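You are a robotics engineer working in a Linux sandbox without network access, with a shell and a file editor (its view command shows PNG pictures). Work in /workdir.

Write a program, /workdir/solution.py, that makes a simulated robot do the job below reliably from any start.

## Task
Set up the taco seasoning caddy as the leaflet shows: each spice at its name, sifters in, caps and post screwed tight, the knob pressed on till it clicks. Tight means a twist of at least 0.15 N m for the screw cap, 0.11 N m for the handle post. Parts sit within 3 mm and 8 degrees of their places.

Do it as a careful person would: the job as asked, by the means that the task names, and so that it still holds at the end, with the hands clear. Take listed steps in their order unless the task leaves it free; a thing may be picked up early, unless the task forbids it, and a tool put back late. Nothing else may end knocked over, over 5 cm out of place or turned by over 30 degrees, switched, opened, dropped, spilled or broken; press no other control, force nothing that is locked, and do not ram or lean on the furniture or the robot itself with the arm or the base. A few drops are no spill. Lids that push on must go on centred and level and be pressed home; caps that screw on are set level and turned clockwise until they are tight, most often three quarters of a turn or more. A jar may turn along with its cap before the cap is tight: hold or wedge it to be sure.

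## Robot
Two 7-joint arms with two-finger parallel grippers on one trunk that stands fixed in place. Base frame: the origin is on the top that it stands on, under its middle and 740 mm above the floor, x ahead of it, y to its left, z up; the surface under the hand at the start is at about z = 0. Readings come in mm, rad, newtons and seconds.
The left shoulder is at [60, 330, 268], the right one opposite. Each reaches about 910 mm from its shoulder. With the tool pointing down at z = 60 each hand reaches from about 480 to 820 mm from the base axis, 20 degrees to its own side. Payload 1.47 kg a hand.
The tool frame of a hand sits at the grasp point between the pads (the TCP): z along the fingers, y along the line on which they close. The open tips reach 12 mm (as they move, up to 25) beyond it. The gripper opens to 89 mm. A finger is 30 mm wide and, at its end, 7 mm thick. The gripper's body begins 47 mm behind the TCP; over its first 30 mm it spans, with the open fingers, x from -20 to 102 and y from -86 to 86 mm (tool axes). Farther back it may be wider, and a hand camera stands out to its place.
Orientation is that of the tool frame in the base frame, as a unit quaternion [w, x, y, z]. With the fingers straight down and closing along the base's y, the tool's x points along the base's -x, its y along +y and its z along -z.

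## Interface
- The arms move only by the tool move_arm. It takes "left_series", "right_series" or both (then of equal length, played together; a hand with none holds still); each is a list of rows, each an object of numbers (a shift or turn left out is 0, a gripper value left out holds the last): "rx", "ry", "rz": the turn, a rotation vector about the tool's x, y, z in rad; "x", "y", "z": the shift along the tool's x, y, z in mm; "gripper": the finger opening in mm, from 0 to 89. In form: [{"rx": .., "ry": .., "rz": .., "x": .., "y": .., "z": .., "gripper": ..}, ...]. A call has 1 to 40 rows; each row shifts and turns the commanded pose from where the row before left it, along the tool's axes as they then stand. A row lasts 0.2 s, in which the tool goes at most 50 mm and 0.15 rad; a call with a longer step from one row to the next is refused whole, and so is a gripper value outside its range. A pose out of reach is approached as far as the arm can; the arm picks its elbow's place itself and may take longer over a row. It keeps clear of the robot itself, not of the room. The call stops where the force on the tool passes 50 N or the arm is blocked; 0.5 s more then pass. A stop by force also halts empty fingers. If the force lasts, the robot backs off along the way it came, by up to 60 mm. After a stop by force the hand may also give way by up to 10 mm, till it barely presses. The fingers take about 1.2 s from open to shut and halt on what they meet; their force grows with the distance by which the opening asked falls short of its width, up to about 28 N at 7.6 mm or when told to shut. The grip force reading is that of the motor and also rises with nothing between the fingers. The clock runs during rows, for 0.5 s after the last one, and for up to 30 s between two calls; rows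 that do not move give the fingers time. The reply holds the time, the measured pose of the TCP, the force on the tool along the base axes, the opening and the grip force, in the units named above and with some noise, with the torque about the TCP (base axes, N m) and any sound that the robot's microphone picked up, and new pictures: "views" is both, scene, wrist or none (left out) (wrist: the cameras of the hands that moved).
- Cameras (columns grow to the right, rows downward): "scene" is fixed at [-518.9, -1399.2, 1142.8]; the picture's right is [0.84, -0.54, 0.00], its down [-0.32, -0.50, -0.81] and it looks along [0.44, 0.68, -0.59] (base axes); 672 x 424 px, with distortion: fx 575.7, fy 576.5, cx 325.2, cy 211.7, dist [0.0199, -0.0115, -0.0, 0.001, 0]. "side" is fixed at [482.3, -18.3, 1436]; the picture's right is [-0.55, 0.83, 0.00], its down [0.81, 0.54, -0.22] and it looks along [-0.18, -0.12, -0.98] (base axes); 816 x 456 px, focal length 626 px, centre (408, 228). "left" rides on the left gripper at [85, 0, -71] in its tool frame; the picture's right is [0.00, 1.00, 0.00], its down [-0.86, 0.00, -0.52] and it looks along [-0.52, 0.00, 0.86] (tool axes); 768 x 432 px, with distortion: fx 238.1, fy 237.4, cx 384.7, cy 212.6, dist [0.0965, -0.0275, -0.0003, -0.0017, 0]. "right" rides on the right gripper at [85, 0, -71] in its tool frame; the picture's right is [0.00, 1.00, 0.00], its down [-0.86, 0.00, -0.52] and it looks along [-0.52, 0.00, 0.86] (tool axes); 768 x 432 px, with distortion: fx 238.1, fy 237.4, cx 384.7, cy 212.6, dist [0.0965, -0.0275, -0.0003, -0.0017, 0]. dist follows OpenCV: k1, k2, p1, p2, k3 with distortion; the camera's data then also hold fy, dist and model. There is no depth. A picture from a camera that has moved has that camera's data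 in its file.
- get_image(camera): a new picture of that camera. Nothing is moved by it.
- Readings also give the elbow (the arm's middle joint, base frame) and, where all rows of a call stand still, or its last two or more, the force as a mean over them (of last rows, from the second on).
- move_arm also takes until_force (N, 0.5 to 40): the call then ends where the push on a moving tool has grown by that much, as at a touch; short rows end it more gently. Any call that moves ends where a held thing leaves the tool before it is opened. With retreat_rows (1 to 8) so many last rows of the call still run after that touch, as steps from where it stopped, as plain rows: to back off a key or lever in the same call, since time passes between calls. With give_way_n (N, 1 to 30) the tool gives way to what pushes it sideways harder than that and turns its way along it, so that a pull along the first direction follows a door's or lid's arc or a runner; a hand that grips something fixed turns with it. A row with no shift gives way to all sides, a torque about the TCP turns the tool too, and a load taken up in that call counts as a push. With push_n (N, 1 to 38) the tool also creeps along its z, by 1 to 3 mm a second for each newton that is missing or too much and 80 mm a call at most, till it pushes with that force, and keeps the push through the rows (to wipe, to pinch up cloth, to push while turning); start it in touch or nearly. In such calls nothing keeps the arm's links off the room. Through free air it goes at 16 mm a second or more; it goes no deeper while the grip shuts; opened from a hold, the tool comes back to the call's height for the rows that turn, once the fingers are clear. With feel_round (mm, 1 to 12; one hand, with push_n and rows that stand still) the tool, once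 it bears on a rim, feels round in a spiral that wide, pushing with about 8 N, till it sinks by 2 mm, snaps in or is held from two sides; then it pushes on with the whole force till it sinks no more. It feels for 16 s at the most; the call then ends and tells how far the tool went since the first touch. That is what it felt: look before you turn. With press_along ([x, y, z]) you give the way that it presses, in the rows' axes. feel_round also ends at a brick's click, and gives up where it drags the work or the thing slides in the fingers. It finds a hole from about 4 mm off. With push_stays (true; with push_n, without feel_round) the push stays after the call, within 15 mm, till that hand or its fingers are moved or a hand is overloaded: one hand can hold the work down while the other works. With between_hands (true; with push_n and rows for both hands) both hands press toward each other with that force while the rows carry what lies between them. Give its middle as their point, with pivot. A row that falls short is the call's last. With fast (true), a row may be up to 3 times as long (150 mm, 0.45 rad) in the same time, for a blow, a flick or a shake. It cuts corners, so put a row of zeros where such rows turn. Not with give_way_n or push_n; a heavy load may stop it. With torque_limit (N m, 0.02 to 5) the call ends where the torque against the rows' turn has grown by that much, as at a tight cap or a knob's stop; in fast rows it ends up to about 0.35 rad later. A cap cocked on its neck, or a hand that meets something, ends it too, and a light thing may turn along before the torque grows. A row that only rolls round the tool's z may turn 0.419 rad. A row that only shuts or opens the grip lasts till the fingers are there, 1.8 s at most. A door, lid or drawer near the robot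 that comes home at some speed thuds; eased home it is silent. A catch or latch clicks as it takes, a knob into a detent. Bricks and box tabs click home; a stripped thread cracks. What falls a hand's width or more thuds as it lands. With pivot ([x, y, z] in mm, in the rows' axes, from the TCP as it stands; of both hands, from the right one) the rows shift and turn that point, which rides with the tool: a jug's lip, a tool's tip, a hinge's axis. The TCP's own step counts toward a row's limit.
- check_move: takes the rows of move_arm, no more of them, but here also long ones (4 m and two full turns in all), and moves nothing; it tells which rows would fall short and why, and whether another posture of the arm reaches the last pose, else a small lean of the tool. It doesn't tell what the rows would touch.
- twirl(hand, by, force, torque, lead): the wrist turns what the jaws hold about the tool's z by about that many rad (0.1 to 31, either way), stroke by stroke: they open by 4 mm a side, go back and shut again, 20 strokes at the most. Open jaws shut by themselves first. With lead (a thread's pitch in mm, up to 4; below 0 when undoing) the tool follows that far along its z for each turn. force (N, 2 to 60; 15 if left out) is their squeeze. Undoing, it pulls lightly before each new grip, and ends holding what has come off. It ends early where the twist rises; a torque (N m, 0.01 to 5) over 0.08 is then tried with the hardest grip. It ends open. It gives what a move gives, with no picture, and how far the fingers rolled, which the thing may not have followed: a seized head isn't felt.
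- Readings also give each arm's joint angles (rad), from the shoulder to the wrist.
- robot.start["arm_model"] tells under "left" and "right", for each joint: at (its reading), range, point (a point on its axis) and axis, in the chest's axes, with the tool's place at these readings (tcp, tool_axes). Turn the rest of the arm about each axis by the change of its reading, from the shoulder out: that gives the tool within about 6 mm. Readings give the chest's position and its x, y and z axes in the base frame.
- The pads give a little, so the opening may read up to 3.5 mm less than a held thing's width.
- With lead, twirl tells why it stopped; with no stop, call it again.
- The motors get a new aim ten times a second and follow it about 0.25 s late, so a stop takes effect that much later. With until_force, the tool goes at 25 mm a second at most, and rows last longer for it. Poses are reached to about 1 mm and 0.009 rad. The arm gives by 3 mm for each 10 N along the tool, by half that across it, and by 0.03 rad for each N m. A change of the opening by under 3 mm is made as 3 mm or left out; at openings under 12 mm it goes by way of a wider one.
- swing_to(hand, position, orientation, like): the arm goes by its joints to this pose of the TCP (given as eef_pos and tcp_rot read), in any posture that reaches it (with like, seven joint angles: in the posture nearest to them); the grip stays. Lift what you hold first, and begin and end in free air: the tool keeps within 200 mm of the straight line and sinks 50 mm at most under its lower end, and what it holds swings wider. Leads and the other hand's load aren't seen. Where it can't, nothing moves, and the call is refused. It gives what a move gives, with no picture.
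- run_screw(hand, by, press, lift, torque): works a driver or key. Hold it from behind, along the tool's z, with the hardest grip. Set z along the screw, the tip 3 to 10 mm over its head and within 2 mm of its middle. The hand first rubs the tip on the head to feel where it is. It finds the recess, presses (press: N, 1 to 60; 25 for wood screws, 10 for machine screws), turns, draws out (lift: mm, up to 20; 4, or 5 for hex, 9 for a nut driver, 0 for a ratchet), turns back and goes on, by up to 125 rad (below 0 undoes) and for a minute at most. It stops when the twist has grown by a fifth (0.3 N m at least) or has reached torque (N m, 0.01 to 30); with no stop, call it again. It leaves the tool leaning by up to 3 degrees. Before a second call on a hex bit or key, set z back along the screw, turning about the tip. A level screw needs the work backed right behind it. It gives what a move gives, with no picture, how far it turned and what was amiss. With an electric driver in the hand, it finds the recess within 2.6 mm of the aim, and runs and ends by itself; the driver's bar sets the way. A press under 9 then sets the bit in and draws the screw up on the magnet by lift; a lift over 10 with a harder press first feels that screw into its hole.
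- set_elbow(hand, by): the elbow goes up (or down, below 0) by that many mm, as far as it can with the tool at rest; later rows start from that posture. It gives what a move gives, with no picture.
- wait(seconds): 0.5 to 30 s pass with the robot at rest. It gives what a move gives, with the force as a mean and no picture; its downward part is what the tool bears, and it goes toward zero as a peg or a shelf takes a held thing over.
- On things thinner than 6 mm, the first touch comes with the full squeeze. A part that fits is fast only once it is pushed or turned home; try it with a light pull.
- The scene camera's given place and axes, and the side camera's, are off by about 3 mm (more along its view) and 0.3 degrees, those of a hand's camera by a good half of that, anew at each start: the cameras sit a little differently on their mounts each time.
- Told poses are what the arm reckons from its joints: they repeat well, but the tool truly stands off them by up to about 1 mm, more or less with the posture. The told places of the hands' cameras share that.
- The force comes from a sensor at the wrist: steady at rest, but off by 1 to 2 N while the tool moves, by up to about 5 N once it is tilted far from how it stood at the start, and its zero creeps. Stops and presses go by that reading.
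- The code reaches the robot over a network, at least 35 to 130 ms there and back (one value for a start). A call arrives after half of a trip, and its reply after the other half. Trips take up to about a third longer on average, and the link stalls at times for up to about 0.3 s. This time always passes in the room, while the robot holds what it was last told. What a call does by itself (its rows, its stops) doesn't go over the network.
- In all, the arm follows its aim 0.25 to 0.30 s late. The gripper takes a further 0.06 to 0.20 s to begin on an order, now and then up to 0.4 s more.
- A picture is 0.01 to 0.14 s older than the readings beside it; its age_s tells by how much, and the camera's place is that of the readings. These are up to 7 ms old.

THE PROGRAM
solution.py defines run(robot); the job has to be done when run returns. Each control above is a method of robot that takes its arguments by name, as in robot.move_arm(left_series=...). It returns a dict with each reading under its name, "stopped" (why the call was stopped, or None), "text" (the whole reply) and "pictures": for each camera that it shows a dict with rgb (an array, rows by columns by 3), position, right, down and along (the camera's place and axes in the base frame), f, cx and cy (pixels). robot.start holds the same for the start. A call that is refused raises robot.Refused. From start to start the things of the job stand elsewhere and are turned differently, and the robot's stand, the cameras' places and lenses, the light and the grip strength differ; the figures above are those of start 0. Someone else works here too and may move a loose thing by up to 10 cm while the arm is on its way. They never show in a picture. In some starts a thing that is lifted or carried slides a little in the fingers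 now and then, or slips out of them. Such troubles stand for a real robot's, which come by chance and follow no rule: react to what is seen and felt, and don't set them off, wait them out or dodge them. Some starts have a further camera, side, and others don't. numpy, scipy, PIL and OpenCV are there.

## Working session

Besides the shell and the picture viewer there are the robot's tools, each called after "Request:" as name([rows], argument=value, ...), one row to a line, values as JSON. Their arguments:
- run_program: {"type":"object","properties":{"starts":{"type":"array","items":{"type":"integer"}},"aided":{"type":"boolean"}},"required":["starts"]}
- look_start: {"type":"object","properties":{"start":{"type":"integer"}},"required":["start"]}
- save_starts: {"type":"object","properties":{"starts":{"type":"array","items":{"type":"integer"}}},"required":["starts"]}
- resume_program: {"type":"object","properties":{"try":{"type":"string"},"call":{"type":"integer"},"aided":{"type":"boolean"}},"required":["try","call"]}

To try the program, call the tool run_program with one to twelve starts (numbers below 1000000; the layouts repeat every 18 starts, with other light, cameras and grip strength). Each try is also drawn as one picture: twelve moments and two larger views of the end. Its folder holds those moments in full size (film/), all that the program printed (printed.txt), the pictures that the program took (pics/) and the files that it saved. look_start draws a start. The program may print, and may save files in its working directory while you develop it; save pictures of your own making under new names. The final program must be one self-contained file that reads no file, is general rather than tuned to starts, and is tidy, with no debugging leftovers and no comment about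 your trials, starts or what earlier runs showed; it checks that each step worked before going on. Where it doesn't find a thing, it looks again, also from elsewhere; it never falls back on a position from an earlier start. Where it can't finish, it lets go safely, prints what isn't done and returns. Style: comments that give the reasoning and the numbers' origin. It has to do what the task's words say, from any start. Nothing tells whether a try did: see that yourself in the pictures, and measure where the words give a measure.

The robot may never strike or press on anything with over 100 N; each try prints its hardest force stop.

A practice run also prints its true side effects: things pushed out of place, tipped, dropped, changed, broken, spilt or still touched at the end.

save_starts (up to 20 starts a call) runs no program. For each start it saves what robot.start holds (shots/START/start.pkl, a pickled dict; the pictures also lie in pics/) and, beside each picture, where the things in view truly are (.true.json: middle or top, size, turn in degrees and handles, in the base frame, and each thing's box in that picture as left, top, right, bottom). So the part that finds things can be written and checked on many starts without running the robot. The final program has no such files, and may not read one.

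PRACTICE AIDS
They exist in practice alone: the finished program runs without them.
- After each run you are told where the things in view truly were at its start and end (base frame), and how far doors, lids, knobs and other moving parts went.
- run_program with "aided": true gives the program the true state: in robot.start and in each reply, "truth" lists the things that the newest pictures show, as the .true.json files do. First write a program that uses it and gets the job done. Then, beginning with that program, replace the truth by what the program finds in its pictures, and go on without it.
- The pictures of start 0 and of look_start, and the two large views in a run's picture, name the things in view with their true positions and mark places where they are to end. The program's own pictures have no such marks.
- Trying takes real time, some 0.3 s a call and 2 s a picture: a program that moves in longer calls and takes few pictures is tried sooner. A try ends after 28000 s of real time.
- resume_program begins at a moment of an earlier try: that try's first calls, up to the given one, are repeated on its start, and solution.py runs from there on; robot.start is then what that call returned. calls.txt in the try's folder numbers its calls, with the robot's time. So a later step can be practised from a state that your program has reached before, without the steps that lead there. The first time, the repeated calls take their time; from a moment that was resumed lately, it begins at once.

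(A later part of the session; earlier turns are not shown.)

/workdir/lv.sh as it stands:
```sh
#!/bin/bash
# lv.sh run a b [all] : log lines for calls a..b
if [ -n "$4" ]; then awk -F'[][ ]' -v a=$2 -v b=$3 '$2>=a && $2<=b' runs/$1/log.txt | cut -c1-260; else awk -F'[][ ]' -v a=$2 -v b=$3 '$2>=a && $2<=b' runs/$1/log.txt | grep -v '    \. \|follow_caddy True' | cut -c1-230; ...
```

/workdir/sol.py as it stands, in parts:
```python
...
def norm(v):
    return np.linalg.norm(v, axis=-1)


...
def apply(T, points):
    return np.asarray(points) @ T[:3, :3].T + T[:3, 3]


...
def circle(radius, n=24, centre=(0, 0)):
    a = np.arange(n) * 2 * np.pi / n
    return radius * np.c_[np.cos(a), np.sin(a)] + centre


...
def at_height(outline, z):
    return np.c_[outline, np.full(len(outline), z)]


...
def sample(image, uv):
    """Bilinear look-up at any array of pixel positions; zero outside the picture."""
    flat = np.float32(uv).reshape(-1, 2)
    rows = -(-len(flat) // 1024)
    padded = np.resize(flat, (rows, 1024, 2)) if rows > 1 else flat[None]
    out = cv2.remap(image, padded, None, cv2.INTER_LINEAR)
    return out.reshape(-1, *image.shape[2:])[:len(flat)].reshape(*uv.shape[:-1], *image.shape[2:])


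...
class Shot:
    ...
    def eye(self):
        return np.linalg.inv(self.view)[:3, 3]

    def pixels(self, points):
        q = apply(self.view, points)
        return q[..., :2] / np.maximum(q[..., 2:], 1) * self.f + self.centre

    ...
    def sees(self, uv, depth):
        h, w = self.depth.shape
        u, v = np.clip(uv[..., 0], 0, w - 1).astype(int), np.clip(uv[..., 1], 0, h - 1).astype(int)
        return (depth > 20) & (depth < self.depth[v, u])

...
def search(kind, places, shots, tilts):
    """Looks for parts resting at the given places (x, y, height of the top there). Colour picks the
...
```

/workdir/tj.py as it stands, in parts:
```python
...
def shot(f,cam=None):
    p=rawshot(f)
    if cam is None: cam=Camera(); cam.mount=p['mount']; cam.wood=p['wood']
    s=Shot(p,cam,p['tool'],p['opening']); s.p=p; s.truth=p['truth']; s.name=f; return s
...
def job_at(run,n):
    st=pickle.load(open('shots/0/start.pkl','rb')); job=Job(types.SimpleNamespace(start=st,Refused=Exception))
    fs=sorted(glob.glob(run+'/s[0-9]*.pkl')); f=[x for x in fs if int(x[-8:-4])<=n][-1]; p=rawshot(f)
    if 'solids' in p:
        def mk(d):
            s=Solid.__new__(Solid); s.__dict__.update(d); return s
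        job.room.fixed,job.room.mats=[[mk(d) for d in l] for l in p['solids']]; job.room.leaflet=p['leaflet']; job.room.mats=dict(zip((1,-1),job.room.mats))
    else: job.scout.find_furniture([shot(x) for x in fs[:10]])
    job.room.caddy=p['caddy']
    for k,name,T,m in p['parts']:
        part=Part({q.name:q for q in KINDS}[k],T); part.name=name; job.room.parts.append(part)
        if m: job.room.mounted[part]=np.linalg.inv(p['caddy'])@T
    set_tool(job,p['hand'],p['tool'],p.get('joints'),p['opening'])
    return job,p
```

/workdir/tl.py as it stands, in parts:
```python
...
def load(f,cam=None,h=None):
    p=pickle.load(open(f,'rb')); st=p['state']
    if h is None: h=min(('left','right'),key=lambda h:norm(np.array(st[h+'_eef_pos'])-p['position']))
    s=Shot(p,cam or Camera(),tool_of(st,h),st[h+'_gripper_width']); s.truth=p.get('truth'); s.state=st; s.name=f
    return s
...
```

View /workdir/runs/021_start190/film.png

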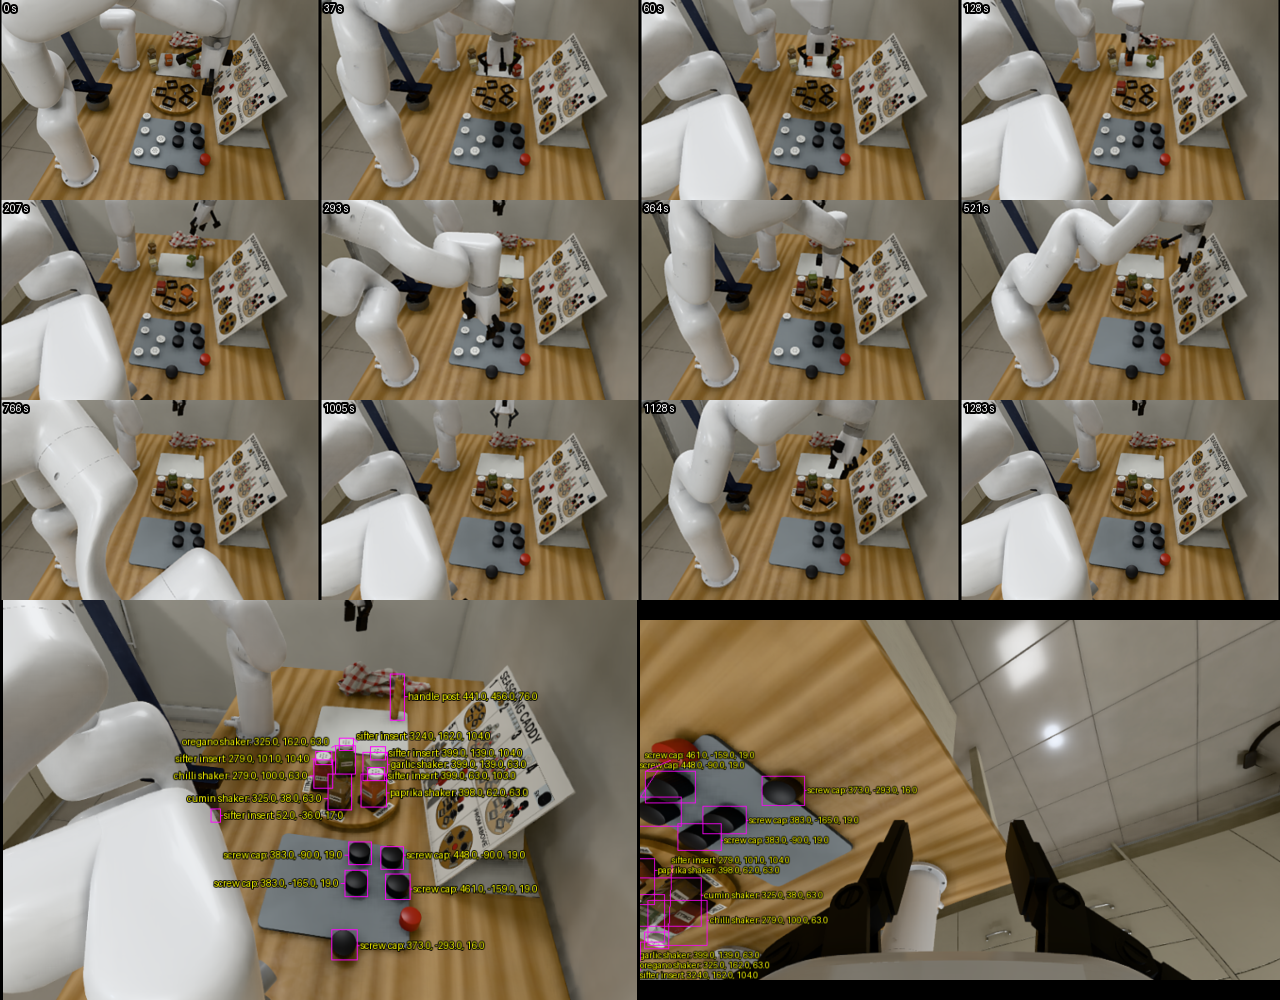

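```bash
cd /workdir; ./lv.sh 021_start190 229 236 all; ./lv.sh 021_start190 300 700 | grep -v 'seat \|take_hold\|check_hold' | cut -c1-200 | head -40; cat > t49.py <<'EOF'
from tj import *
run=sys.argv[1]; P=np.array(eval(sys.argv[2]),float); a,b=int(sys.argv[3]),int(sys.argv[4]); half=float(sys.argv[5]) if len(sys.argv)>5 else 110
c=[]
for f in sorted(glob.glob(run+'/s[0-9]*.pkl')):
    if not a<=int(f[-8:-4])<=b: continue
    p=pickle.load(open(f,'rb')); R=np.array([p['right'],p['down'],p['along']]); q=R@(P-p['position'])
    if q[2]>30 and abs(q[0]/q[2])<1.35 and abs(q[1]/q[2])<0.75: c.append((norm(q),f,tuple(np.round(np.array(p['position'])/30))))
seen=set(); tiles=[]
for d,f,k in sorted(c):
    if k in seen: continue
    s=shot(f); uv=s.pixels(P)
    if not s.sees(uv,d*0.5): continue
    seen.add(k); r=half*238/apply(s.view,P)[2]
    M=np.array([[200/r,0,200-uv[0]*200/r],[0,200/r,200-uv[1]*200/r]]); im=cv2.warpAffine(s.rgb,M,(400,400),flags=cv2.INTER_CUBIC)
    cv2.putText(im,f"{f[-8:-4]} {s.eye.round().astype(int).tolist()}",(4,16),0,0.5,(255,255,0),1); tiles.append(im)
    if len(tiles)==6: break
while len(tiles)%3: tiles.append(tiles[0]*0)
Image.fromarray(np.vstack([np.hstack(tiles[i:i+3]) for i in range(0,len(tiles),3)])).save('tmp/v.png')
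EOF
python3 t49.py runs/021_start190 '(30,-20,17)' 235 700 130
```

```text
[229 377s]    . r move_ 1  [304.1, -220.4, 36.8] F [0.0, -0.6, -0.2] w 34.4 j3,7 [-0.159, 0.227] 
[229 377s] take_hold sifter foot [-0.4  0.  29.8] lean 0.1 
[230 378s]    . r move_ 3  [303.6, -220.2, 61.7] F [-0.1, -0.5, -0.3] w 34.4 j3,7 [-0.147, 0.232] 
[231 378s] check_hold foot [-0.4 -0.  29.8] q 0.27 err [0.3 0.7 0.6] sifter tilt 0 
[232 383s]    . r move_ 17  [326.1, 38.3, 147.9] F [0.6, -0.6, -0.6] w 26.6 j3,7 [0.168, 0.735] 
[232 383s] TROUBLE in carry the sifter slipped in the fingers
[233 384s]    . r move_ 1  [326.2, 38.0, 148.0] F [0.4, -0.5, -0.6] w 26.6 j3,7 [0.168, 0.735] 
[234 386s]    . r move_ 24 {'until_force': 3} [326.3, 37.9, 125.2] F [0.2, -0.7, 1.0] w 26.6 j3,7 [0.169, 0.742] stopped in row 7 (right hand): TOUCH
[235 387s]    . r move_ 1  [326.7, 38.2, 127.0] F [0.2, -0.2, 3.6] w 38.9 j3,7 [0.169, 0.742] heard: thud
[236 388s]    . r move_ 5  [325.3, 37.9, 185.8] F [0.4, -0.2, -0.6] w 38.1 j3,7 [0.176, 0.726] 
[305 515s] choose == sifter of CUMIN: sifter [514.  221.1  14. ] right at [504.3 220.5  39.4] yaw -176 slant 1 play 14 straight False 
[309 524s] refit sifter [520.5 220.1  13.6] tilt 38.7 q 0.34 last 0.37 err [121.5  81.1 -90.4] sifter tilt 0 
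[309 524s] TROUBLE in pick there is no way to grasp the sifter
[334 560s] take_stock cap[384,-164,19]/2/r17 cap[384,-89,18]/3/r17 cap[449,-89,19]/2/r16 cap[462,-158,19]/2/r15 cap[374,-293,16]/13/r13 knob[486,-225,18]/3/r12. (28.4s)
[334 560s] choose NONE 
[379 646s] take_stock sift[125,311,16]/44/r7. (50.9s)
[379 646s] choose NONE 
[379 646s] shove sifter None (4.5s)
[379 646s] TROUBLE in advance no sifter is to be found or grasped
[400 703s] take_stock post[441,456,75]/1/r14. (19.4s)
[400 703s] choose NONE 
[445 782s] take_stock sift[125,311,16]/44/r7. (56.4s)
[445 782s] choose NONE 
[445 782s] shove sifter None (4.6s)
[445 782s] TROUBLE in advance no sifter is to be found or grasped
[466 838s] take_stock sift[125,311,16]/44/r7 cap[384,-164,19]/3/r19 cap[449,-89,19]/1/r18 cap[384,-89,18]/2/r18 cap[463,-158,19]/2/r15 cap[374,-293,15]/14/r14 knob[485,-225,18]/5/r11. (9.4s)
[466 838s] choose NONE 
[511 905s] take_stock sift[125,311,16]/44/r7. (50.5s)
[511 905s] choose NONE 
[511 905s] shove sifter None (4.1s)
[511 905s] TROUBLE in advance no sifter is to be found or grasped
[532 962s] take_stock sift[118,301,16]/50/r5 post[441,456,75]/0/r15. (21.4s)
[532 962s] choose == sifter of CUMIN: sifter [118.2 300.6  15.5] left at [128.6 295.4  34.5] yaw -27 slant 40 play 14 straight False 
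[536 988s] TROUBLE in refit the sifter is not where it was seen
[559 1014s] take_stock post[441,456,75]/0/r14. (20.5s)
[559 1014s] choose NONE 
[604 1094s] take_stock sift[429,151,36]/70/r5. (52.8s)
[604 1094s] choose == sifter of CUMIN: sifter [429.1 151.2  36.1] right at [442.9 161.8  56. ] yaw 37 slant 15 play 14 straight False 
[608 1131s] TROUBLE in refit the sifter is not where it was seen
[633 1160s] take_stock cap[384,-164,18]/2/r17 cap[384,-89,18]/2/r16 cap[449,-89,19]/2/r16 cap[462,-158,19]/2/r15 cap[374,-293,15]/13/r14 knob[485,-225,18]/3/r12. (31.7s)
[633 1160s] choose NONE 
[678 1247s] take_stock . (54.5s)
[678 1247s] choose NONE 
[678 1247s] TROUBLE in advance no sifter is to be found or grasped
[681 1283s] END cpu 541 real 1840 pics 283 MB 307
```

View /workdir/tmp/v.png

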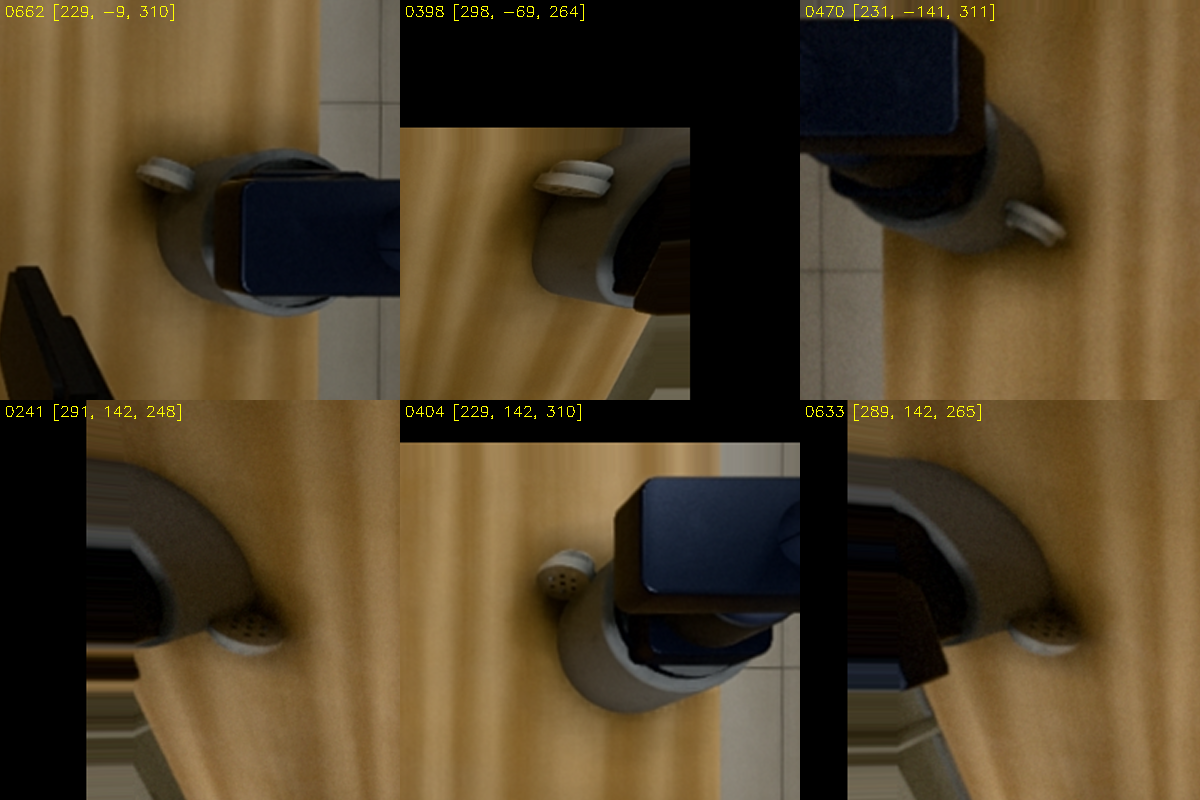

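```bash
cd /workdir; ./lv.sh 021_start191 60 900 | grep -B3 -A3 'TROUBLE' | grep -v 'seat inspect\|insert ' | cut -c1-210 | head -70
```

```text
[131 210s] refit OREGANO [477.1 144.9  48. ] tilt 0.0 q 0.43 last 0.52 err [-0.9 -0.1  0. ] oregano tilt 0 tints [ 0.  0.  1.  2. 33.] 
[132 212s] take_hold OREGANO foot [-1.   0.  62.1] lean -0.1 
[134 214s] check_hold foot [-1.   0.  62.1] q 0.51 err [-0.5  0.  -0.3] oregano tilt 0 
[135 217s] TROUBLE in carry the OREGANO slipped in the fingers
[157 244s] seat look_again new shaker off [ 2.6  0.6 -1.1] tilt 3.9 q 0.10 rating 1.8 n 2 err [45.1 61.4 -1.2] chilli tilt 0
[157 244s] take_stock OREG[425,33,26]/92/r15 post[462,239,75]/1/r15. (20.3s)
[157 244s] choose == OREGANO: OREGANO [425.5  32.7  25.5] left at [426.8  28.   43.6] yaw -50 slant 10 play 14 straight False 
[161 269s] refit OREGANO [425.9  32.7  26. ] tilt 92.2 q 0.60 last 0.58 err [ 0.9 -2.3  1. ] oregano tilt 100 tints [ 0.  0.  0. 13. 71.] 
[164 273s] refit OREGANO [425.4  33.5  26.5] tilt 94.5 q 0.56 last 0.51 err [ 0.4 -1.5  1.5] oregano tilt 100 tints [ 0.  0.  1.  9. 54.] 
[165 275s] take_hold OREGANO foot [-48.    0.    8.3] lean 102.4 
[170 286s] TROUBLE in advance the OREGANO was set down for a better grasp
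[199 320s] seat look_again new shaker off [ 3.7 -1.8 -1.1] tilt 3.5 q 0.14 rating 3.0 n 2 err [-72.   20.4  -1.2] garlic tilt 0
[199 320s] take_stock OREG[568,191,21]/89/r14 post[463,237,76]/1/r14. (20.2s)
[199 320s] choose == OREGANO: OREGANO [567.9 190.9  21.4] left at [571.1 209.3  28.7] yaw -99 slant 59 play 14 straight True 
--
[208 353s] refit OREGANO [568.3 192.4  21. ] tilt 90.0 q 0.58 last 0.52 err [-0.7  1.4  0. ] oregano tilt 90 tints [ 0.  0.  1. 23. 58.] 
[209 355s] take_hold OREGANO foot [25.7  0.  52.9] lean -32.5 
[211 356s] check_hold foot [25.7  0.  52.9] q 0.50 err [ 0.1  1.6 -0.4] oregano tilt 90 
[212 359s] TROUBLE in carry the OREGANO slipped in the fingers
[235 384s] seat look_again new shaker off [ 3.4 -1.5 -1.3] tilt 3.4 q 0.14 rating 2.7 n 2 err [-72.2  20.5  -1.4] garlic tilt 0
[235 384s] take_stock OREG[531,205,22]/89/r14 post[462,238,75]/0/r15. (21.2s)
[235 384s] choose == OREGANO: OREGANO [531.3 205.1  21.7] left at [530.4 209.4  35.3] yaw -78 slant 11 play 14 straight False 
[239 411s] refit OREGANO [531.2 204.1  21. ] tilt 90.0 q 0.61 last 0.40 err [-0.8 -0.9  0. ] oregano tilt 90 tints [ 0.  0.  0.  3. 74.] 
[242 415s] refit OREGANO [531.2 204.2  21. ] tilt 90.0 q 0.55 last 0.11 err [-0.8 -0.8  0. ] oregano tilt 90 tints [ 0.  0.  0.  3. 72.] 
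[243 417s] take_hold OREGANO foot [47.1  0.   5.7] lean -100.0 
[248 424s] TROUBLE in advance the OREGANO was set down for a better grasp
[272 450s] seat look_again new shaker off [ 3.7 -2.1 -1.1] tilt 2.8 q 0.12 rating 2.4 n 2 err [-71.9  20.9  -1.2] garlic tilt 0
[272 450s] take_stock OREG[589,237,21]/88/r16 post[461,238,75]/0/r13. (19.5s)
[272 450s] choose == OREGANO: OREGANO [588.8 236.9  21.5] left at [585.6 255.3  28.8] yaw -81 slant 58 play 14 straight True 
--
[330 548s] refit sifter [ 243.8 -348.    13.8] tilt 0.0 q 0.57 last 0.25 err [ 0.8  0.  -0.2] sifter tilt 0 
[331 549s] take_hold sifter foot [ 2.8  0.  31.5] lean -15.0 
[333 551s] check_hold foot [ 2.6  0.  30.7] q 0.38 err [0.6 0.1 0.9] sifter tilt 0 
[334 554s] TROUBLE in carry the sifter slipped in the fingers
[356 579s] seat look_again new sifter off [-1.8  0.  -5.5] tilt 2.2 q 0.19 rating 1.0 n 2 err [117.9 -37.7  -2.3] sifter tilt 0
[356 579s] take_stock sift[399,-232,8]/179/r14 sift[174,-273,8]/11/r14 sift[175,-354,9]/11/r14 sift[252,-440,14]/0/r13 cap[449,-290,18]/1/r20 cap[383,-365,19]/2/r18 cap[383,-292,18]/3/r17 cap[457,-417,19]/3/r15
[356 579s] choose == sifter of CUMIN: sifter [ 252.2 -439.9   13.7] right at [ 253.9 -440.5   36.4] yaw -15 slant 5 play 14 straight True 
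--
[435 725s] refit sifter [ 398.9 -232.2    6.8] tilt 180.0 q 0.56 last 0.44 err [ 0.9 -0.2 -0.2] sifter tilt 180 
[438 729s] refit sifter [ 398.9 -231.8    6.8] tilt 180.0 q 0.48 last 0.32 err [ 0.9  0.2 -0.2] sifter tilt 180 
[439 730s] take_hold sifter foot [-0.7  0.  11.6] lean 179.8 
[444 740s] TROUBLE in advance the sifter was set down for a better grasp
[467 767s] seat look_again new sifter off [-2.6 -1.  -7.2] tilt 1.3 q 0.23 rating 1.0 n 2 err [72.3 24.  -3.9] sifter tilt 0
[467 767s] take_stock sift[568,-436,7]/178/r15 cap[383,-365,19]/2/r20 cap[383,-292,18]/2/r19 cap[449,-290,18]/1/r17 cap[319,-473,19]/2/r17 cap[458,-417,18]/2/r16 knob[450,-519,11]/1/r13. (31.3s)
[467 767s] choose == sifter of PAPRIKA: sifter [ 568.2 -436.     6.7] right at [ 567.5 -437.4   29.5] yaw -120 slant 32 play 14 straight False 
[471 803s] refit sifter [ 568.7 -436.3    6.8] tilt 180.0 q 0.53 last 0.46 err [ 0.7 -0.3 -0.2] sifter tilt 180 
[474 807s] refit sifter [ 568.3 -436.7    6.8] tilt 180.0 q 0.44 last 0.15 err [ 0.3 -0.7 -0.2] sifter tilt 180 
[475 808s] take_hold sifter foot [ 7.4  0.  14.3] lean 144.9 
[481 824s] TROUBLE in advance the sifter was set down for a better grasp
[505 853s] seat look_again new sifter off [-2.3 -1.1 -6.9] tilt 1.5 q 0.22 rating 1.1 n 2 err [72.6 24.2 -3.6] sifter tilt 0
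[505 853s] take_stock sift[564,-435,17]/94/r8 cap[383,-365,19]/2/r20 cap[383,-292,18]/1/r18 cap[449,-290,18]/1/r18 cap[319,-473,18]/2/r17 cap[458,-417,18]/2/r16 knob[450,-519,10]/1/r11. (34.0s)
[505 853s] choose == sifter of PAPRIKA: sifter [ 563.9 -435.5   17.3] right at [ 563.  -429.4   36.4] yaw -82 slant 9 play 14 straight False 
[509 888s] refit sifter [ 563.8 -435.4   17.2] tilt 90.0 q 0.40 last 0.25 err [-0.2 -0.4  0.2] sifter tilt 95 
[512 892s] refit sifter [ 563.9 -434.7   17.2] tilt 90.0 q 0.39 last 0.33 err [-0.1  0.3  0.2] sifter tilt 95 
[513 893s] take_hold sifter foot [ 9.3  0.  20.1] lean -85.0 
[518 902s] TROUBLE in advance the sifter was set down for a better grasp
[541 931s] seat look_again new sifter off [-2.6 -0.8 -6.5] tilt 1.9 q 0.21 rating 1.0 n 2 err [72.2 24.3 -3.3] sifter tilt 0
[541 931s] take_stock sift[628,-444,6]/0/r17 cap[384,-365,19]/1/r20 cap[383,-292,18]/1/r18 cap[449,-290,18]/1/r16 cap[319,-473,18]/1/r16 cap[458,-417,19]/2/r13 knob[450,-519,11]/1/r11. (28.2s)
[541 931s] choose == sifter of PAPRIKA: sifter [ 628.3 -443.6    6.5] right at [ 628.1 -443.6   29.2] yaw -75 slant 0 play 14 straight True 
--
[664 1246s] refit cap [ 319.7 -472.7   18.5] tilt 0.0 q 0.64 last 0.57 err [ 0.7  0.3 -0.5] screw tilt 0 
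[665 1248s] take_hold cap foot [-0.4  0.  29.6] lean -0.1 
[667 1250s] check_hold foot [-0.4 -0.  29.6] q 0.58 err [0.6 0.5 0. ] screw tilt 0 
[668 1253s] TROUBLE in carry the cap slipped in the fingers
[692 1278s] seat look_again new cap off [-1.7 -1.7 -3.3] tilt 1.1 q 0.19 rating 0.2 n 2 err [-1.6 76.8  1.9] screw tilt 0
[692 1278s] take_stock cap[458,-417,19]/1/r18 cap[370,-385,19]/1/r18 knob[450,-519,11]/4/r10. (7.8s)
[692 1278s] choose == cap of OREGANO: cap [ 457.8 -416.9   18.6] right at [ 457.5 -417.2   36.7] yaw -75 slant 1 play 14 straight True 
```

```bash
cd /workdir; ./lv.sh 021_start3003 560 920 | grep -v 'seat inspect\|insert \|take_hold\|check_hold' | cut -c1-230 | tail -52
```

```text
[670 1369s] refit knob [ 430. -125.   19.] tilt 0.0 q 0.75 last 0.66  
[674 1378s] DROPPED knob row 17/22 [357.1 160.9 207.7]
[674 1378s] TROUBLE in carry dev drop
[696 1408s] seat look_again new knob off [ 1.9 -0.1  0.1] tilt 2.5 q 0.11 rating 0.2 n 2 
[696 1408s] take_stock knob[324,176,39]/92/r5. (2.9s)
[696 1408s] choose NONE 
[744 1476s] take_stock knob[325,177,40]/92/r7. (8.4s)
[744 1476s] choose NONE 
[744 1476s] shove knob None 
[744 1476s] shove knob None 
[749 1494s] TROUBLE in refit the CUMIN is not where it was seen
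[770 1524s] seat look_again new cap off [-0.8 -0.4 -5.4] tilt 1.0 q 0.50 rating 7.6 n 2 err [-1.   0.8 -0.2] screw tilt 0
[770 1524s] take_stock knob[324,178,40]/93/r4. (2.6s)
[770 1524s] choose NONE 
[770 1524s] shove knob None 
[770 1524s] shove knob None 
[774 1530s] refit CHILLI [277.9 198.8  63. ] tilt 0.0 q 0.40 last 0.40 err [-1.1 -0.2  0. ] chilli tilt 0 tints [1. 1. 8. 3. 1.] 
[777 1534s] refit CHILLI [278.  198.9  63. ] tilt 0.0 q 0.42 last 0.30 err [-1.  -0.1  0. ] chilli tilt 0 tints [3. 3. 8. 2. 1.] 
[784 1550s] TROUBLE in advance the CHILLI was taken out to get at the knob
[807 1580s] seat look_again new cap off [0.5 1.2 1. ] tilt 0.7 q 0.08 rating 0.3 n 2 err [-45.4 -59.9   6.2] screw tilt 0
[807 1580s] take_stock CHIL[548,-137,42]/0/r24 knob[324,176,39]/89/r3. (2.1s)
[807 1580s] choose NONE 
[807 1580s] shove knob None 
[807 1580s] shove knob None 
[812 1589s] refit PAPRIKA [397.9 160.8  63. ] tilt 0.0 q 0.39 last 0.37 err [-0.1  0.8  0. ] paprika tilt 0 tints [0. 0. 4. 2. 1.] 
[815 1593s] refit PAPRIKA [398.3 160.7  63. ] tilt 0.0 q 0.42 last 0.27 err [0.3 0.7 0. ] paprika tilt 0 tints [2. 3. 5. 1. 1.] 
[822 1605s] TROUBLE in advance the PAPRIKA was taken out to get at the knob
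[843 1627s] seat look_again new cap off [ 0.4 -2.6  0.3] tilt 1.7 q 0.11 rating 0.3 n 2 err [74.4 23.3  5.5] screw tilt 0
[843 1627s] take_stock CHIL[548,-137,42]/0/r24 PAPR[409,-18,50]/0/r16 knob[324,177,39]/90/r3. (3.0s)
[843 1627s] choose NONE 
[843 1627s] shove knob None 
[843 1627s] shove knob None 
[843 1627s] TROUBLE in advance no knob is to be found or grasped
[864 1655s] seat look_again new knob off [0.3 1.6 1.3] tilt 1.5 q 0.12 rating 0.2 n 2 
[864 1655s] take_stock CHIL[548,-137,42]/0/r24 PAPR[409,-18,50]/0/r16 knob[324,177,39]/88/r5. (2.9s)
[864 1655s] choose NONE 
[864 1655s] shove knob None 
[864 1655s] shove knob None 
[864 1655s] TROUBLE in advance no knob is to be found or grasped
[888 1688s] seat look_again new knob off [0.5 2.  1.9] tilt 1.8 q 0.11 rating 0.2 n 2 
[888 1688s] take_stock CHIL[548,-137,42]/0/r24 PAPR[409,-18,50]/0/r16 knob[324,178,40]/89/r6. (2.8s)
[888 1688s] choose NONE 
[888 1688s] shove knob None 
[888 1688s] shove knob None 
[888 1688s] TROUBLE in advance no knob is to be found or grasped
[912 1719s] seat look_again new knob off [0.3 1.9 0.8] tilt 2.2 q 0.12 rating 0.2 n 2 
[912 1719s] take_stock CHIL[548,-137,42]/0/r24 PAPR[409,-18,50]/0/r16 knob[324,177,39]/89/r6. (2.5s)
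[912 1719s] choose NONE 
[912 1719s] shove knob None 
[912 1719s] shove knob None 
[912 1719s] TROUBLE in advance no knob is to be found or grasped
[915 1728s] END cpu 315 real 2933 pics 329 MB 303
```

```bash
cd /workdir; ./lv.sh 021_start3010 0 1000 | grep -v 'seat inspect\|insert \|take_hold\|check_hold\|seat look' | cut -c1-200 | awk '/DROPPED/{f=1} f' | head -75; python3 t49.py runs/021_start3010 '(320,170,40)' 850 1000 130
```

```text
[51 94s] DROPPED CHILLI row 6/18 [313.9 237.9 166.4]
[51 94s] TROUBLE in carry dev drop
[72 119s] take_stock OREG[348,410,49]/1/r21 PAPR[262,261,49]/1/r20 CUMI[171,439,43]/2/r19 GARL[169,264,43]/0/r16 CHIL[325,224,43]/52/r15 post[439,442,76]/1/r16. (36.7s)
[72 119s] choose == PAPRIKA: PAPRIKA [261.9 260.5  49.2] left at [263.  260.1  69.9] yaw -31 slant 5 play 14 straight True 
[76 153s] refit PAPRIKA [263.1 261.5  48. ] tilt 0.0 q 0.38 last 0.33 err [0.1 1.5 0. ] paprika tilt 0 tints [18. 62.  4.  1.  0.] 
[79 157s] refit PAPRIKA [262.2 260.3  48. ] tilt 0.0 q 0.40 last 0.19 err [-0.8  0.3  0. ] paprika tilt 0 tints [23. 67.  2.  1.  0.] 
[93 176s] choose == CUMIN: CUMIN [171.3 439.4  43.2] left at [172.1 444.6  62.9] yaw 81 slant 22 play 14 straight True 
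[97 181s] refit CUMIN [171.4 440.9  41. ] tilt 0.0 q 0.52 last 0.37 err [-0.6  0.9  0. ] cumin tilt 0 tints [ 2.  8. 68.  7. 10.] 
[100 185s] refit CUMIN [171.2 441.   41. ] tilt 0.0 q 0.54 last 0.20 err [-0.8  1.   0. ] cumin tilt 0 tints [ 2.  8. 59.  5.  8.] 
[104 193s] DROPPED CUMIN row 13/24 [270.  184.6 110.1]
[104 193s] TROUBLE in carry dev drop
[125 218s] take_stock CUMI[246,220,43]/1/r17 GARL[169,265,43]/1/r17 OREG[348,411,50]/0/r16 CHIL[325,223,43]/50/r13 post[440,441,75]/1/r13. (37.8s)
[125 218s] choose == GARLIC: GARLIC [168.7 264.7  42.7] left at [172.4 256.   65.8] yaw -66 slant 30 play 14 straight True 
[129 252s] refit GARLIC [169.6 263.   41. ] tilt 0.0 q 0.53 last 0.28 err [ 0.6 -1.   0. ] garlic tilt 0 tints [ 0.  1. 19. 76. 12.] 
[132 256s] refit GARLIC [169.5 262.9  41. ] tilt 0.0 q 0.52 last 0.20 err [ 0.5 -1.1  0. ] garlic tilt 0 tints [ 0.  1. 30. 57. 17.] 
[146 274s] choose == OREGANO: OREGANO [347.9 410.9  49.6] left at [347.7 410.9  70.3] yaw 80 slant 0 play 14 straight True 
[150 279s] refit OREGANO [347.5 410.   48. ] tilt 0.0 q 0.40 last 0.46 err [-1.5  0.   0. ] oregano tilt 0 tints [ 0.  0.  0.  8. 70.] 
[153 283s] refit OREGANO [347.6 410.1  48. ] tilt 0.0 q 0.47 last 0.44 err [-1.4  0.1  0. ] oregano tilt 0 tints [ 0.  0.  0.  9. 70.] 
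[157 292s] DROPPED OREGANO row 20/24 [323.8 163.1 157.2]
[157 292s] TROUBLE in carry dev drop
[178 316s] take_stock OREG[336,124,58]/94/r19 CUMI[247,220,42]/2/r16 CHIL[324,222,43]/52/r13 post[440,442,75]/1/r13. (38.6s)
[178 316s] choose == OREGANO: OREGANO [336.  123.5  58.2] left at [335.5 106.1  75.6] yaw -95 slant 6 play 14 straight False 
[182 351s] refit OREGANO [336.  123.2  58.6] tilt 96.6 q 0.49 last 0.52 err [-1.  -0.8  1.6] oregano tilt 97 tints [ 0.  0.  1. 17. 80.] 
[185 355s] refit OREGANO [335.8 123.3  58.5] tilt 96.3 q 0.50 last 0.52 err [-1.2 -0.7  1.5] oregano tilt 97 tints [ 0.  0.  1. 20. 67.] 
[188 361s] TROUBLE in carry the OREGANO slipped in the fingers
[210 386s] take_stock CUMI[247,220,42]/2/r19 OREG[331,138,62]/100/r18 CHIL[324,222,43]/53/r11 post[439,442,76]/1/r14. (38.9s)
[210 386s] choose == OREGANO: OREGANO [331.2 137.6  61.7] left at [329.7 125.2  80.3] yaw -71 slant 41 play 14 straight False 
[214 420s] refit OREGANO [331.1 136.6  61.8] tilt 102.1 q 0.54 last 0.51 err [-1.9 -1.4  0.8] oregano tilt 102 tints [ 0.  0.  3. 19. 58.] 
[214 420s] TROUBLE in pick there is no way to grasp the OREGANO
[235 444s] take_stock OREG[331,138,61]/99/r17 CUMI[246,220,42]/1/r14 CHIL[324,222,43]/51/r8 post[440,442,76]/1/r15. (37.7s)
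[235 444s] choose == OREGANO: OREGANO [331.1 137.5  61.1] left at [328.9 123.7  84.2] yaw -70 slant 45 play 14 straight False 
[239 478s] refit OREGANO [331.4 135.9  61.6] tilt 101.7 q 0.54 last 0.48 err [-1.6 -2.1  0.6] oregano tilt 102 tints [ 0.  0.  2. 16. 51.] 
[239 478s] TROUBLE in pick there is no way to grasp the OREGANO
[260 502s] take_stock OREG[331,137,61]/98/r16 CUMI[246,220,42]/2/r14 CHIL[324,222,43]/50/r8 post[440,441,75]/1/r15. (37.5s)
[260 502s] choose == OREGANO: OREGANO [330.9 137.4  60.7] left at [329.  123.8  84. ] yaw -71 slant 44 play 14 straight False 
[264 536s] refit OREGANO [331.9 135.5  61.8] tilt 101.9 q 0.54 last 0.47 err [-1.1 -2.5  0.8] oregano tilt 102 tints [ 0.  0.  2. 14. 48.] 
[264 536s] TROUBLE in pick there is no way to grasp the OREGANO
[285 560s] take_stock OREG[331,138,60]/99/r14 CUMI[246,220,42]/1/r13 CHIL[324,222,43]/51/r8 post[440,442,75]/1/r15. (38.7s)
[285 560s] choose == OREGANO: OREGANO [330.7 137.9  60.1] left at [328.7 124.1  83.3] yaw -71 slant 45 play 14 straight False 
[289 594s] refit OREGANO [331.4 135.9  61.7] tilt 102.2 q 0.54 last 0.49 err [-1.6 -2.1  0.7] oregano tilt 102 tints [ 0.  0.  2. 16. 49.] 
[289 594s] TROUBLE in pick there is no way to grasp the OREGANO
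[312 620s] take_stock OREG[331,137,61]/98/r16 CUMI[246,220,43]/1/r12 CHIL[324,222,43]/51/r8 post[440,441,76]/1/r15. (34.3s)
[312 620s] choose == OREGANO: OREGANO [331.  137.5  61. ] left at [329.4 125.6  79.9] yaw -72 slant 40 play 14 straight False 
[316 654s] refit OREGANO [331.7 135.9  61.9] tilt 101.7 q 0.52 last 0.46 err [-1.3 -2.1  0.9] oregano tilt 102 tints [ 0.  0.  3. 17. 58.] 
[316 654s] TROUBLE in pick there is no way to grasp the OREGANO
[337 678s] take_stock OREG[331,137,61]/97/r15 CUMI[246,220,42]/1/r14 CHIL[324,222,43]/51/r8 post[439,442,75]/1/r15. (35.3s)
[337 678s] choose == OREGANO: OREGANO [331.2 137.4  60.7] left at [329.6 125.7  79.7] yaw -72 slant 39 play 14 straight False 
[341 712s] refit OREGANO [331.7 135.9  61.9] tilt 101.8 q 0.52 last 0.46 err [-1.3 -2.1  0.9] oregano tilt 102 tints [ 0.  0.  2. 18. 59.] 
[341 712s] TROUBLE in pick there is no way to grasp the OREGANO
[362 736s] take_stock OREG[331,137,61]/98/r17 CUMI[246,220,42]/1/r14 CHIL[324,222,42]/52/r8 post[440,442,75]/1/r15. (40.2s)
[362 736s] choose == OREGANO: OREGANO [331.2 137.4  61.2] left at [329.6 125.5  80.1] yaw -72 slant 40 play 14 straight False 
[366 770s] refit OREGANO [331.6 136.4  61.4] tilt 101.9 q 0.52 last 0.45 err [-1.4 -1.6  0.4] oregano tilt 102 tints [ 0.  0.  3. 17. 55.] 
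[366 770s] TROUBLE in pick there is no way to grasp the OREGANO
[387 795s] take_stock OREG[331,137,61]/99/r17 CUMI[246,220,42]/1/r15 CHIL[324,222,42]/51/r8 post[440,442,75]/1/r15. (41.2s)
[387 795s] choose NONE 
[432 884s] take_stock CUMI[246,220,43]/1/r22 OREG[332,137,62]/99/r19 CHIL[325,223,42]/53/r11. (89.9s)
[432 884s] choose == OREGANO: OREGANO [332.1 137.4  61.8] left at [330.  123.5  84.9] yaw -69 slant 45 play 14 straight False 
[437 923s] refit OREGANO [331.6 135.8  61.8] tilt 102.0 q 0.54 last 0.49 err [-1.4 -2.2  0.8] oregano tilt 102 tints [ 0.  0.  2. 15. 48.] 
[437 923s] TROUBLE in pick there is no way to grasp the OREGANO
[458 948s] take_stock OREG[331,138,61]/98/r15 CUMI[247,220,42]/2/r13 CHIL[324,222,43]/51/r8 post[440,442,75]/0/r15. (38.3s)
[458 948s] choose == OREGANO: OREGANO [330.8 137.8  60.7] left at [329.2 125.9  79.5] yaw -72 slant 40 play 14 straight False 
[462 982s] refit OREGANO [331.1 136.2  61.8] tilt 101.4 q 0.52 last 0.50 err [-1.9 -1.8  0.8] oregano tilt 102 tints [ 0.  0.  3. 16. 60.] 
[462 982s] TROUBLE in pick there is no way to grasp the OREGANO
[483 1008s] take_stock OREG[331,137,61]/98/r17 CUMI[247,220,42]/2/r14 CHIL[324,222,43]/51/r8 post[440,442,75]/1/r15. (40.4s)
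[483 1008s] choose == OREGANO: OREGANO [331.  137.1  61. ] left at [329.2 125.3  79.9] yaw -72 slant 39 play 14 straight False 
[487 1043s] refit OREGANO [331.4 135.7  61.9] tilt 101.1 q 0.53 last 0.50 err [-1.6 -2.3  0.9] oregano tilt 102 tints [ 0.  0.  3. 17. 59.] 
[487 1043s] TROUBLE in pick there is no way to grasp the OREGANO
[508 1067s] take_stock OREG[331,138,61]/99/r16 CUMI[246,220,42]/1/r14 CHIL[324,222,42]/52/r8 post[440,442,75]/1/r15. (38.5s)
[508 1067s] choose == OREGANO: OREGANO [331.1 138.1  60.6] left at [329.2 125.9  79.3] yaw -71 slant 41 play 14 straight False 
[512 1101s] refit OREGANO [331.5 135.8  61.8] tilt 102.0 q 0.52 last 0.45 err [-1.5 -2.2  0.8] oregano tilt 102 tints [ 0.  0.  3. 17. 58.] 
[512 1101s] TROUBLE in pick there is no way to grasp the OREGANO
[533 1126s] take_stock OREG[331,137,61]/98/r15 CUMI[246,220,42]/1/r14 CHIL[324,222,42]/51/r9 post[439,442,75]/1/r15. (38.0s)
[533 1126s] choose == OREGANO: OREGANO [330.9 137.2  61.1] left at [329.5 125.4  80.1] yaw -72 slant 39 play 14 straight False 
[537 1160s] refit OREGANO [331.3 136.4  61.9] tilt 101.7 q 0.53 last 0.48 err [-1.7 -1.6  0.9] oregano tilt 102 tints [ 0.  0.  2. 17. 58.] 
[537 1160s] TROUBLE in pick there is no way to grasp the OREGANO
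```

View /workdir/tmp/v.png

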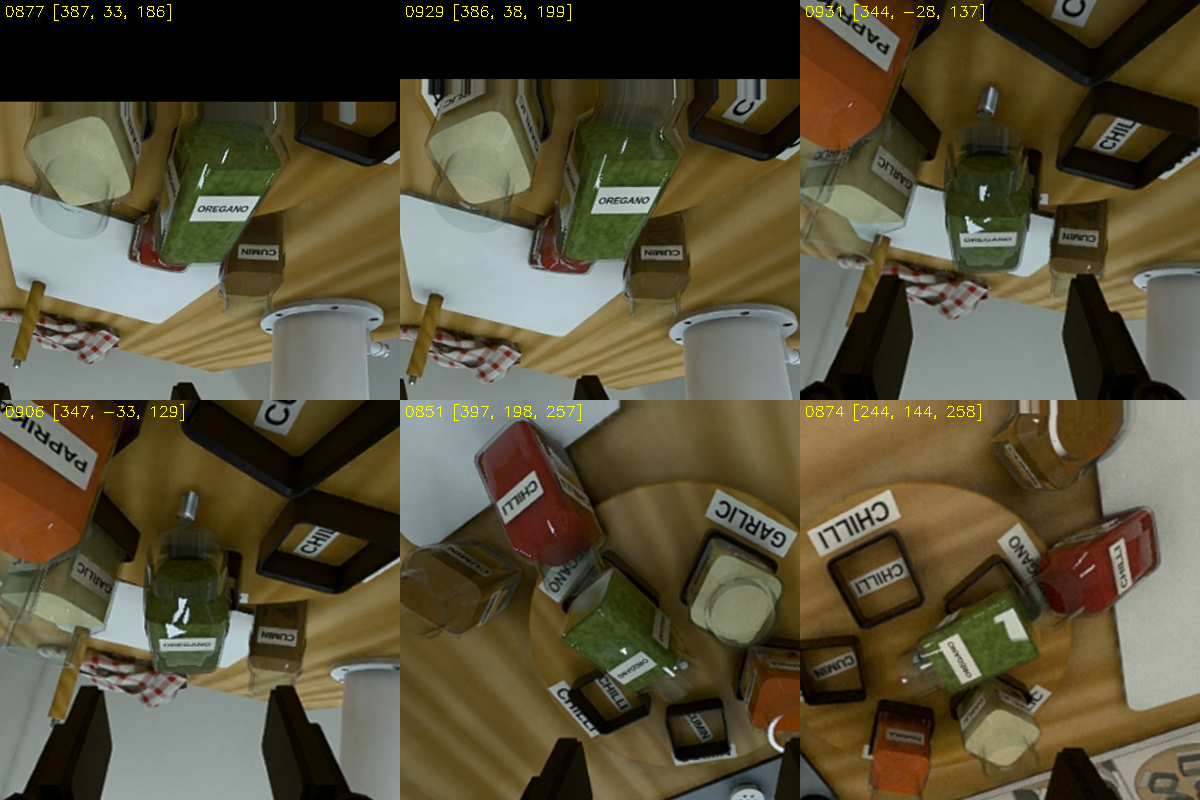

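```bash
cd /workdir; cat > t50.py <<'EOF'
# where dropped parts come to rest
from tj import *
for run in sorted(glob.glob('runs/01[4689]*')+glob.glob('runs/02*')):
    if '_start20' in run and len(run)>17 or not os.path.exists(run+'/log.txt'): continue
    L=open(run+'/log.txt').read().split('\n'); fs=sorted(glob.glob(run+'/s[0-9]*.pkl')); ns=np.array([int(f[-8:-4]) for f in fs])
    for i,l in enumerate(L):
        m=re.match(r'\[(\d+) \d+s\] (DROPPED (\w+)|TROUBLE in \w+ the (\w+) slipped)',l)
        if not m or not len(ns): continue
        n=int(m.group(1)); name=m.group(3) or m.group(4); key='shaker' if name.isupper() else name
        prev=[x for x in L[:i] if '   . ' in x][-1]; at=np.array(eval(re.search(r'\[-?[\d.]+, -?[\d.]+, -?[\d.]+\]',prev).group(0))); w=re.search(r' w ([\d.]+)',prev).group(1)
        before=[t for f in np.array(fs)[ns<n][-30:] for t in pickle.load(open(f,'rb'))['truth'] or []]
        after=[t for f in np.array(fs)[ns>n][:12] for t in pickle.load(open(f,'rb'))['truth'] or []]
        c=pickle.load(open(np.array(fs)[ns<n][-1],'rb'))['caddy'][:2,3]
        new=[t for t in after if key in t['name'] and 'caddy' not in t['name'] and min([norm(np.array(t['centre'])-b['centre']) for b in before if key in b['name']]+[99])>4]
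        s='?'
        if new: t=new[-1]; p=np.array(t['centre']); s=f"r{norm(p[:2]-c):.0f} x{p[0]:.0f} z{p[2]:.0f} t{t['tilt']} went{norm(p[:2]-at[:2]):.0f}"
        elif key=='knob':
            k=[re.search(r'knob\[(-?\d+),(-?\d+),(-?\d+)\]/(\d+)',x) for x in L[i:] if 'take_stock' in x][:1]
            if k and k[0]: p=np.array([float(k[0].group(j)) for j in (1,2,3)]); s=f"r{norm(p[:2]-c):.0f} x{p[0]:.0f} z{p[2]:.0f} t{k[0].group(4)} went{norm(p[:2]-at[:2]):.0f}"
        print(f"{key[:4]} {run[5:8]}/{run[14:]} {'dev' if m.group(3) else 'NAT w'+w} from r{norm(at[:2]-c):.0f} z{at[2]:.0f} -> {s}")
EOF
python3 t50.py | sort | paste - - | column -t -s$'\t' | cut -c1-170
```

```text
bash: column: command not found
```

```bash
cd /workdir; python3 t50.py | sort | paste -d'|' - - | cut -c1-170
```

```text
cap 018/1009 dev from r288 z117 -> r293 x421 z32 t135 went12|cap 018/3 NAT w14.4 from r133 z109 -> r159 x412 z18 t18 went28
cap 018/3 NAT w25.9 from r194 z55 -> r243 x285 z19 t0 went66|cap 020/3005 dev from r66 z153 -> r250 x192 z12 t180 went189
cap 020/3013 dev from r137 z96 -> r150 x232 z16 t12 went21|cap 021/191 NAT w18.0 from r240 z62 -> r286 x369 z19 t0 went54
cap 021/3003 dev from r120 z157 -> r167 x456 z22 t90 went49|knob 018/1009 dev from r346 z123 -> r303 x546 z19 t93 went159
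knob 020/3001 dev from r159 z80 -> r185 x412 z19 t1 went27|knob 021/3003 dev from r40 z208 -> r31 x324 z39 t92 went36
part 014/6 NAT w13.6 from r62 z140 -> ?|part 014/6 NAT w13.6 from r71 z146 -> ?
part 014/6 NAT w14.0 from r60 z146 -> ?|post 018/1009 dev from r344 z192 -> r486 x134 z11 t90 went314
post 019/20 NAT w0.0 from r441 z105 -> r420 x552 z11 t90 went21|post 020/3005 dev from r80 z230 -> r23 x357 z47 t94 went58
shak 016/3 NAT w7.6 from r133 z113 -> r177 x172 z41 t0 went69|shak 018/0 NAT w0.0 from r65 z111 -> r177 x178 z21 t90 went129
shak 018/1009 dev from r235 z114 -> r246 x340 z48 t0 went32|shak 018/1010 NAT w10.8 from r349 z150 -> r331 x538 z21 t90 went44
shak 018/1010 dev from r216 z122 -> r197 x347 z28 t90 went19|shak 018/1012 dev from r341 z128 -> r338 x406 z30 t90 went23
shak 018/1015 dev from r214 z139 -> r285 x306 z51 t38 went71|shak 019/27 NAT w0.0 from r65 z114 -> r186 x187 z21 t90 went135
shak 019/27 NAT w35.2 from r261 z95 -> ?|shak 020/3001 dev from r100 z118 -> r161 x281 z21 t90 went72
shak 020/3003 dev from r66 z113 -> r184 x200 z21 t90 went140|shak 020/3003 dev from r77 z118 -> r160 x417 z25 t90 went102
shak 020/3005 dev from r66 z114 -> r84 x274 z53 t111 went44|shak 020/3008 dev from r126 z118 -> r313 x92 z21 t90 went188
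shak 020/3010 dev from r100 z110 -> r121 x365 z44 t39 went31|shak 020/3010 dev from r111 z110 -> r226 x140 z41 t0 went131
shak 020/3013 dev from r160 z110 -> r171 x244 z48 t0 went11|shak 020/3013 dev from r21 z133 -> r49 x310 z79 t0 went28
shak 021/191 NAT w0.0 from r344 z141 -> r358 x532 z21 t90 went17|shak 021/191 NAT w0.0 from r66 z118 -> r158 x425 z25 t100 went123
shak 021/3003 dev from r107 z112 -> r240 x471 z48 t0 went134|shak 021/3003 dev from r67 z113 -> r66 x286 z79 t0 went31
shak 021/3010 NAT w0.0 from r74 z141 -> r39 x333 z61 t102 went38|shak 021/3010 dev from r112 z110 -> r154 x247 z41 t0 went42
shak 021/3010 dev from r140 z166 -> r123 x326 z40 t54 went19|shak 021/3010 dev from r66 z157 -> r24 x337 z57 t97 went41
sift 018/1009 dev from r327 z129 -> r313 x409 z14 t180 went23|sift 020/3001 dev from r66 z150 -> r134 x223 z7 t180 went104
sift 020/3003 dev from r113 z136 -> r138 x404 z7 t180 went28|sift 020/3005 dev from r67 z147 -> r104 x449 z29 t180 went70
sift 020/3010 NAT w0.0 from r363 z49 -> r342 x561 z7 t180 went30|sift 020/3010 dev from r78 z150 -> r111 x403 z29 t180 went38
sift 021/190 NAT w26.6 from r65 z148 -> r323 x52 z17 t95 went284|sift 021/191 NAT w0.0 from r137 z116 -> r142 x398 z7 t180 went5
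sift 021/3003 dev from r101 z150 -> r96 x387 z29 t0 went13|
```

```bash
cd /workdir; cat > t51.py <<'EOF'
from tj import *
tiles=[]
for n in (662,470,404,398,241,402):
    fs=[f for f in sorted(glob.glob('runs/021_start190/s[0-9]*.pkl')) if int(f[-8:-4])<=n]; s=shot(fs[-1])
    im=np.uint8(255*(s.rgb/255.)**0.6).copy(); k=3; P=np.array([10,0,70.]); uv=s.pixels(P); r=170*238/apply(s.view,P)[2]; k=250/r
    M=np.array([[k,0,250-uv[0]*k],[0,k,250-uv[1]*k]]); im=cv2.warpAffine(im,M,(500,500),flags=cv2.INTER_CUBIC)
    def line(pts,c,closed=True): cv2.polylines(im,[np.int32((s.pixels(np.array(pts,float))*k+M[:,2]).round())],closed,c,1)
    for spec in eval(sys.argv[1]):
        if spec[0]=='c': line(at_height(circle(spec[1],40,spec[3] if len(spec)>3 else (0,0)),spec[2]),(0,255,0))
        else: line([(x,y,spec[4]) for x,y in ((spec[1],-spec[3]),(spec[2],-spec[3]),(spec[2],spec[3]),(spec[1],spec[3]))],(255,255,0))
    cv2.putText(im,f"{fs[-1][-8:-4]} {s.eye.round().astype(int).tolist()}",(4,16),0,0.5,(255,0,0),1); tiles.append(im)
Image.fromarray(np.vstack([np.hstack(tiles[i:i+3]) for i in (0,3)])).save('tmp/v.png')
EOF
python3 t51.py "[('c',47,0),('c',47,50),('b',-40,75,25,110)]"
```

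```text
(no output)
```

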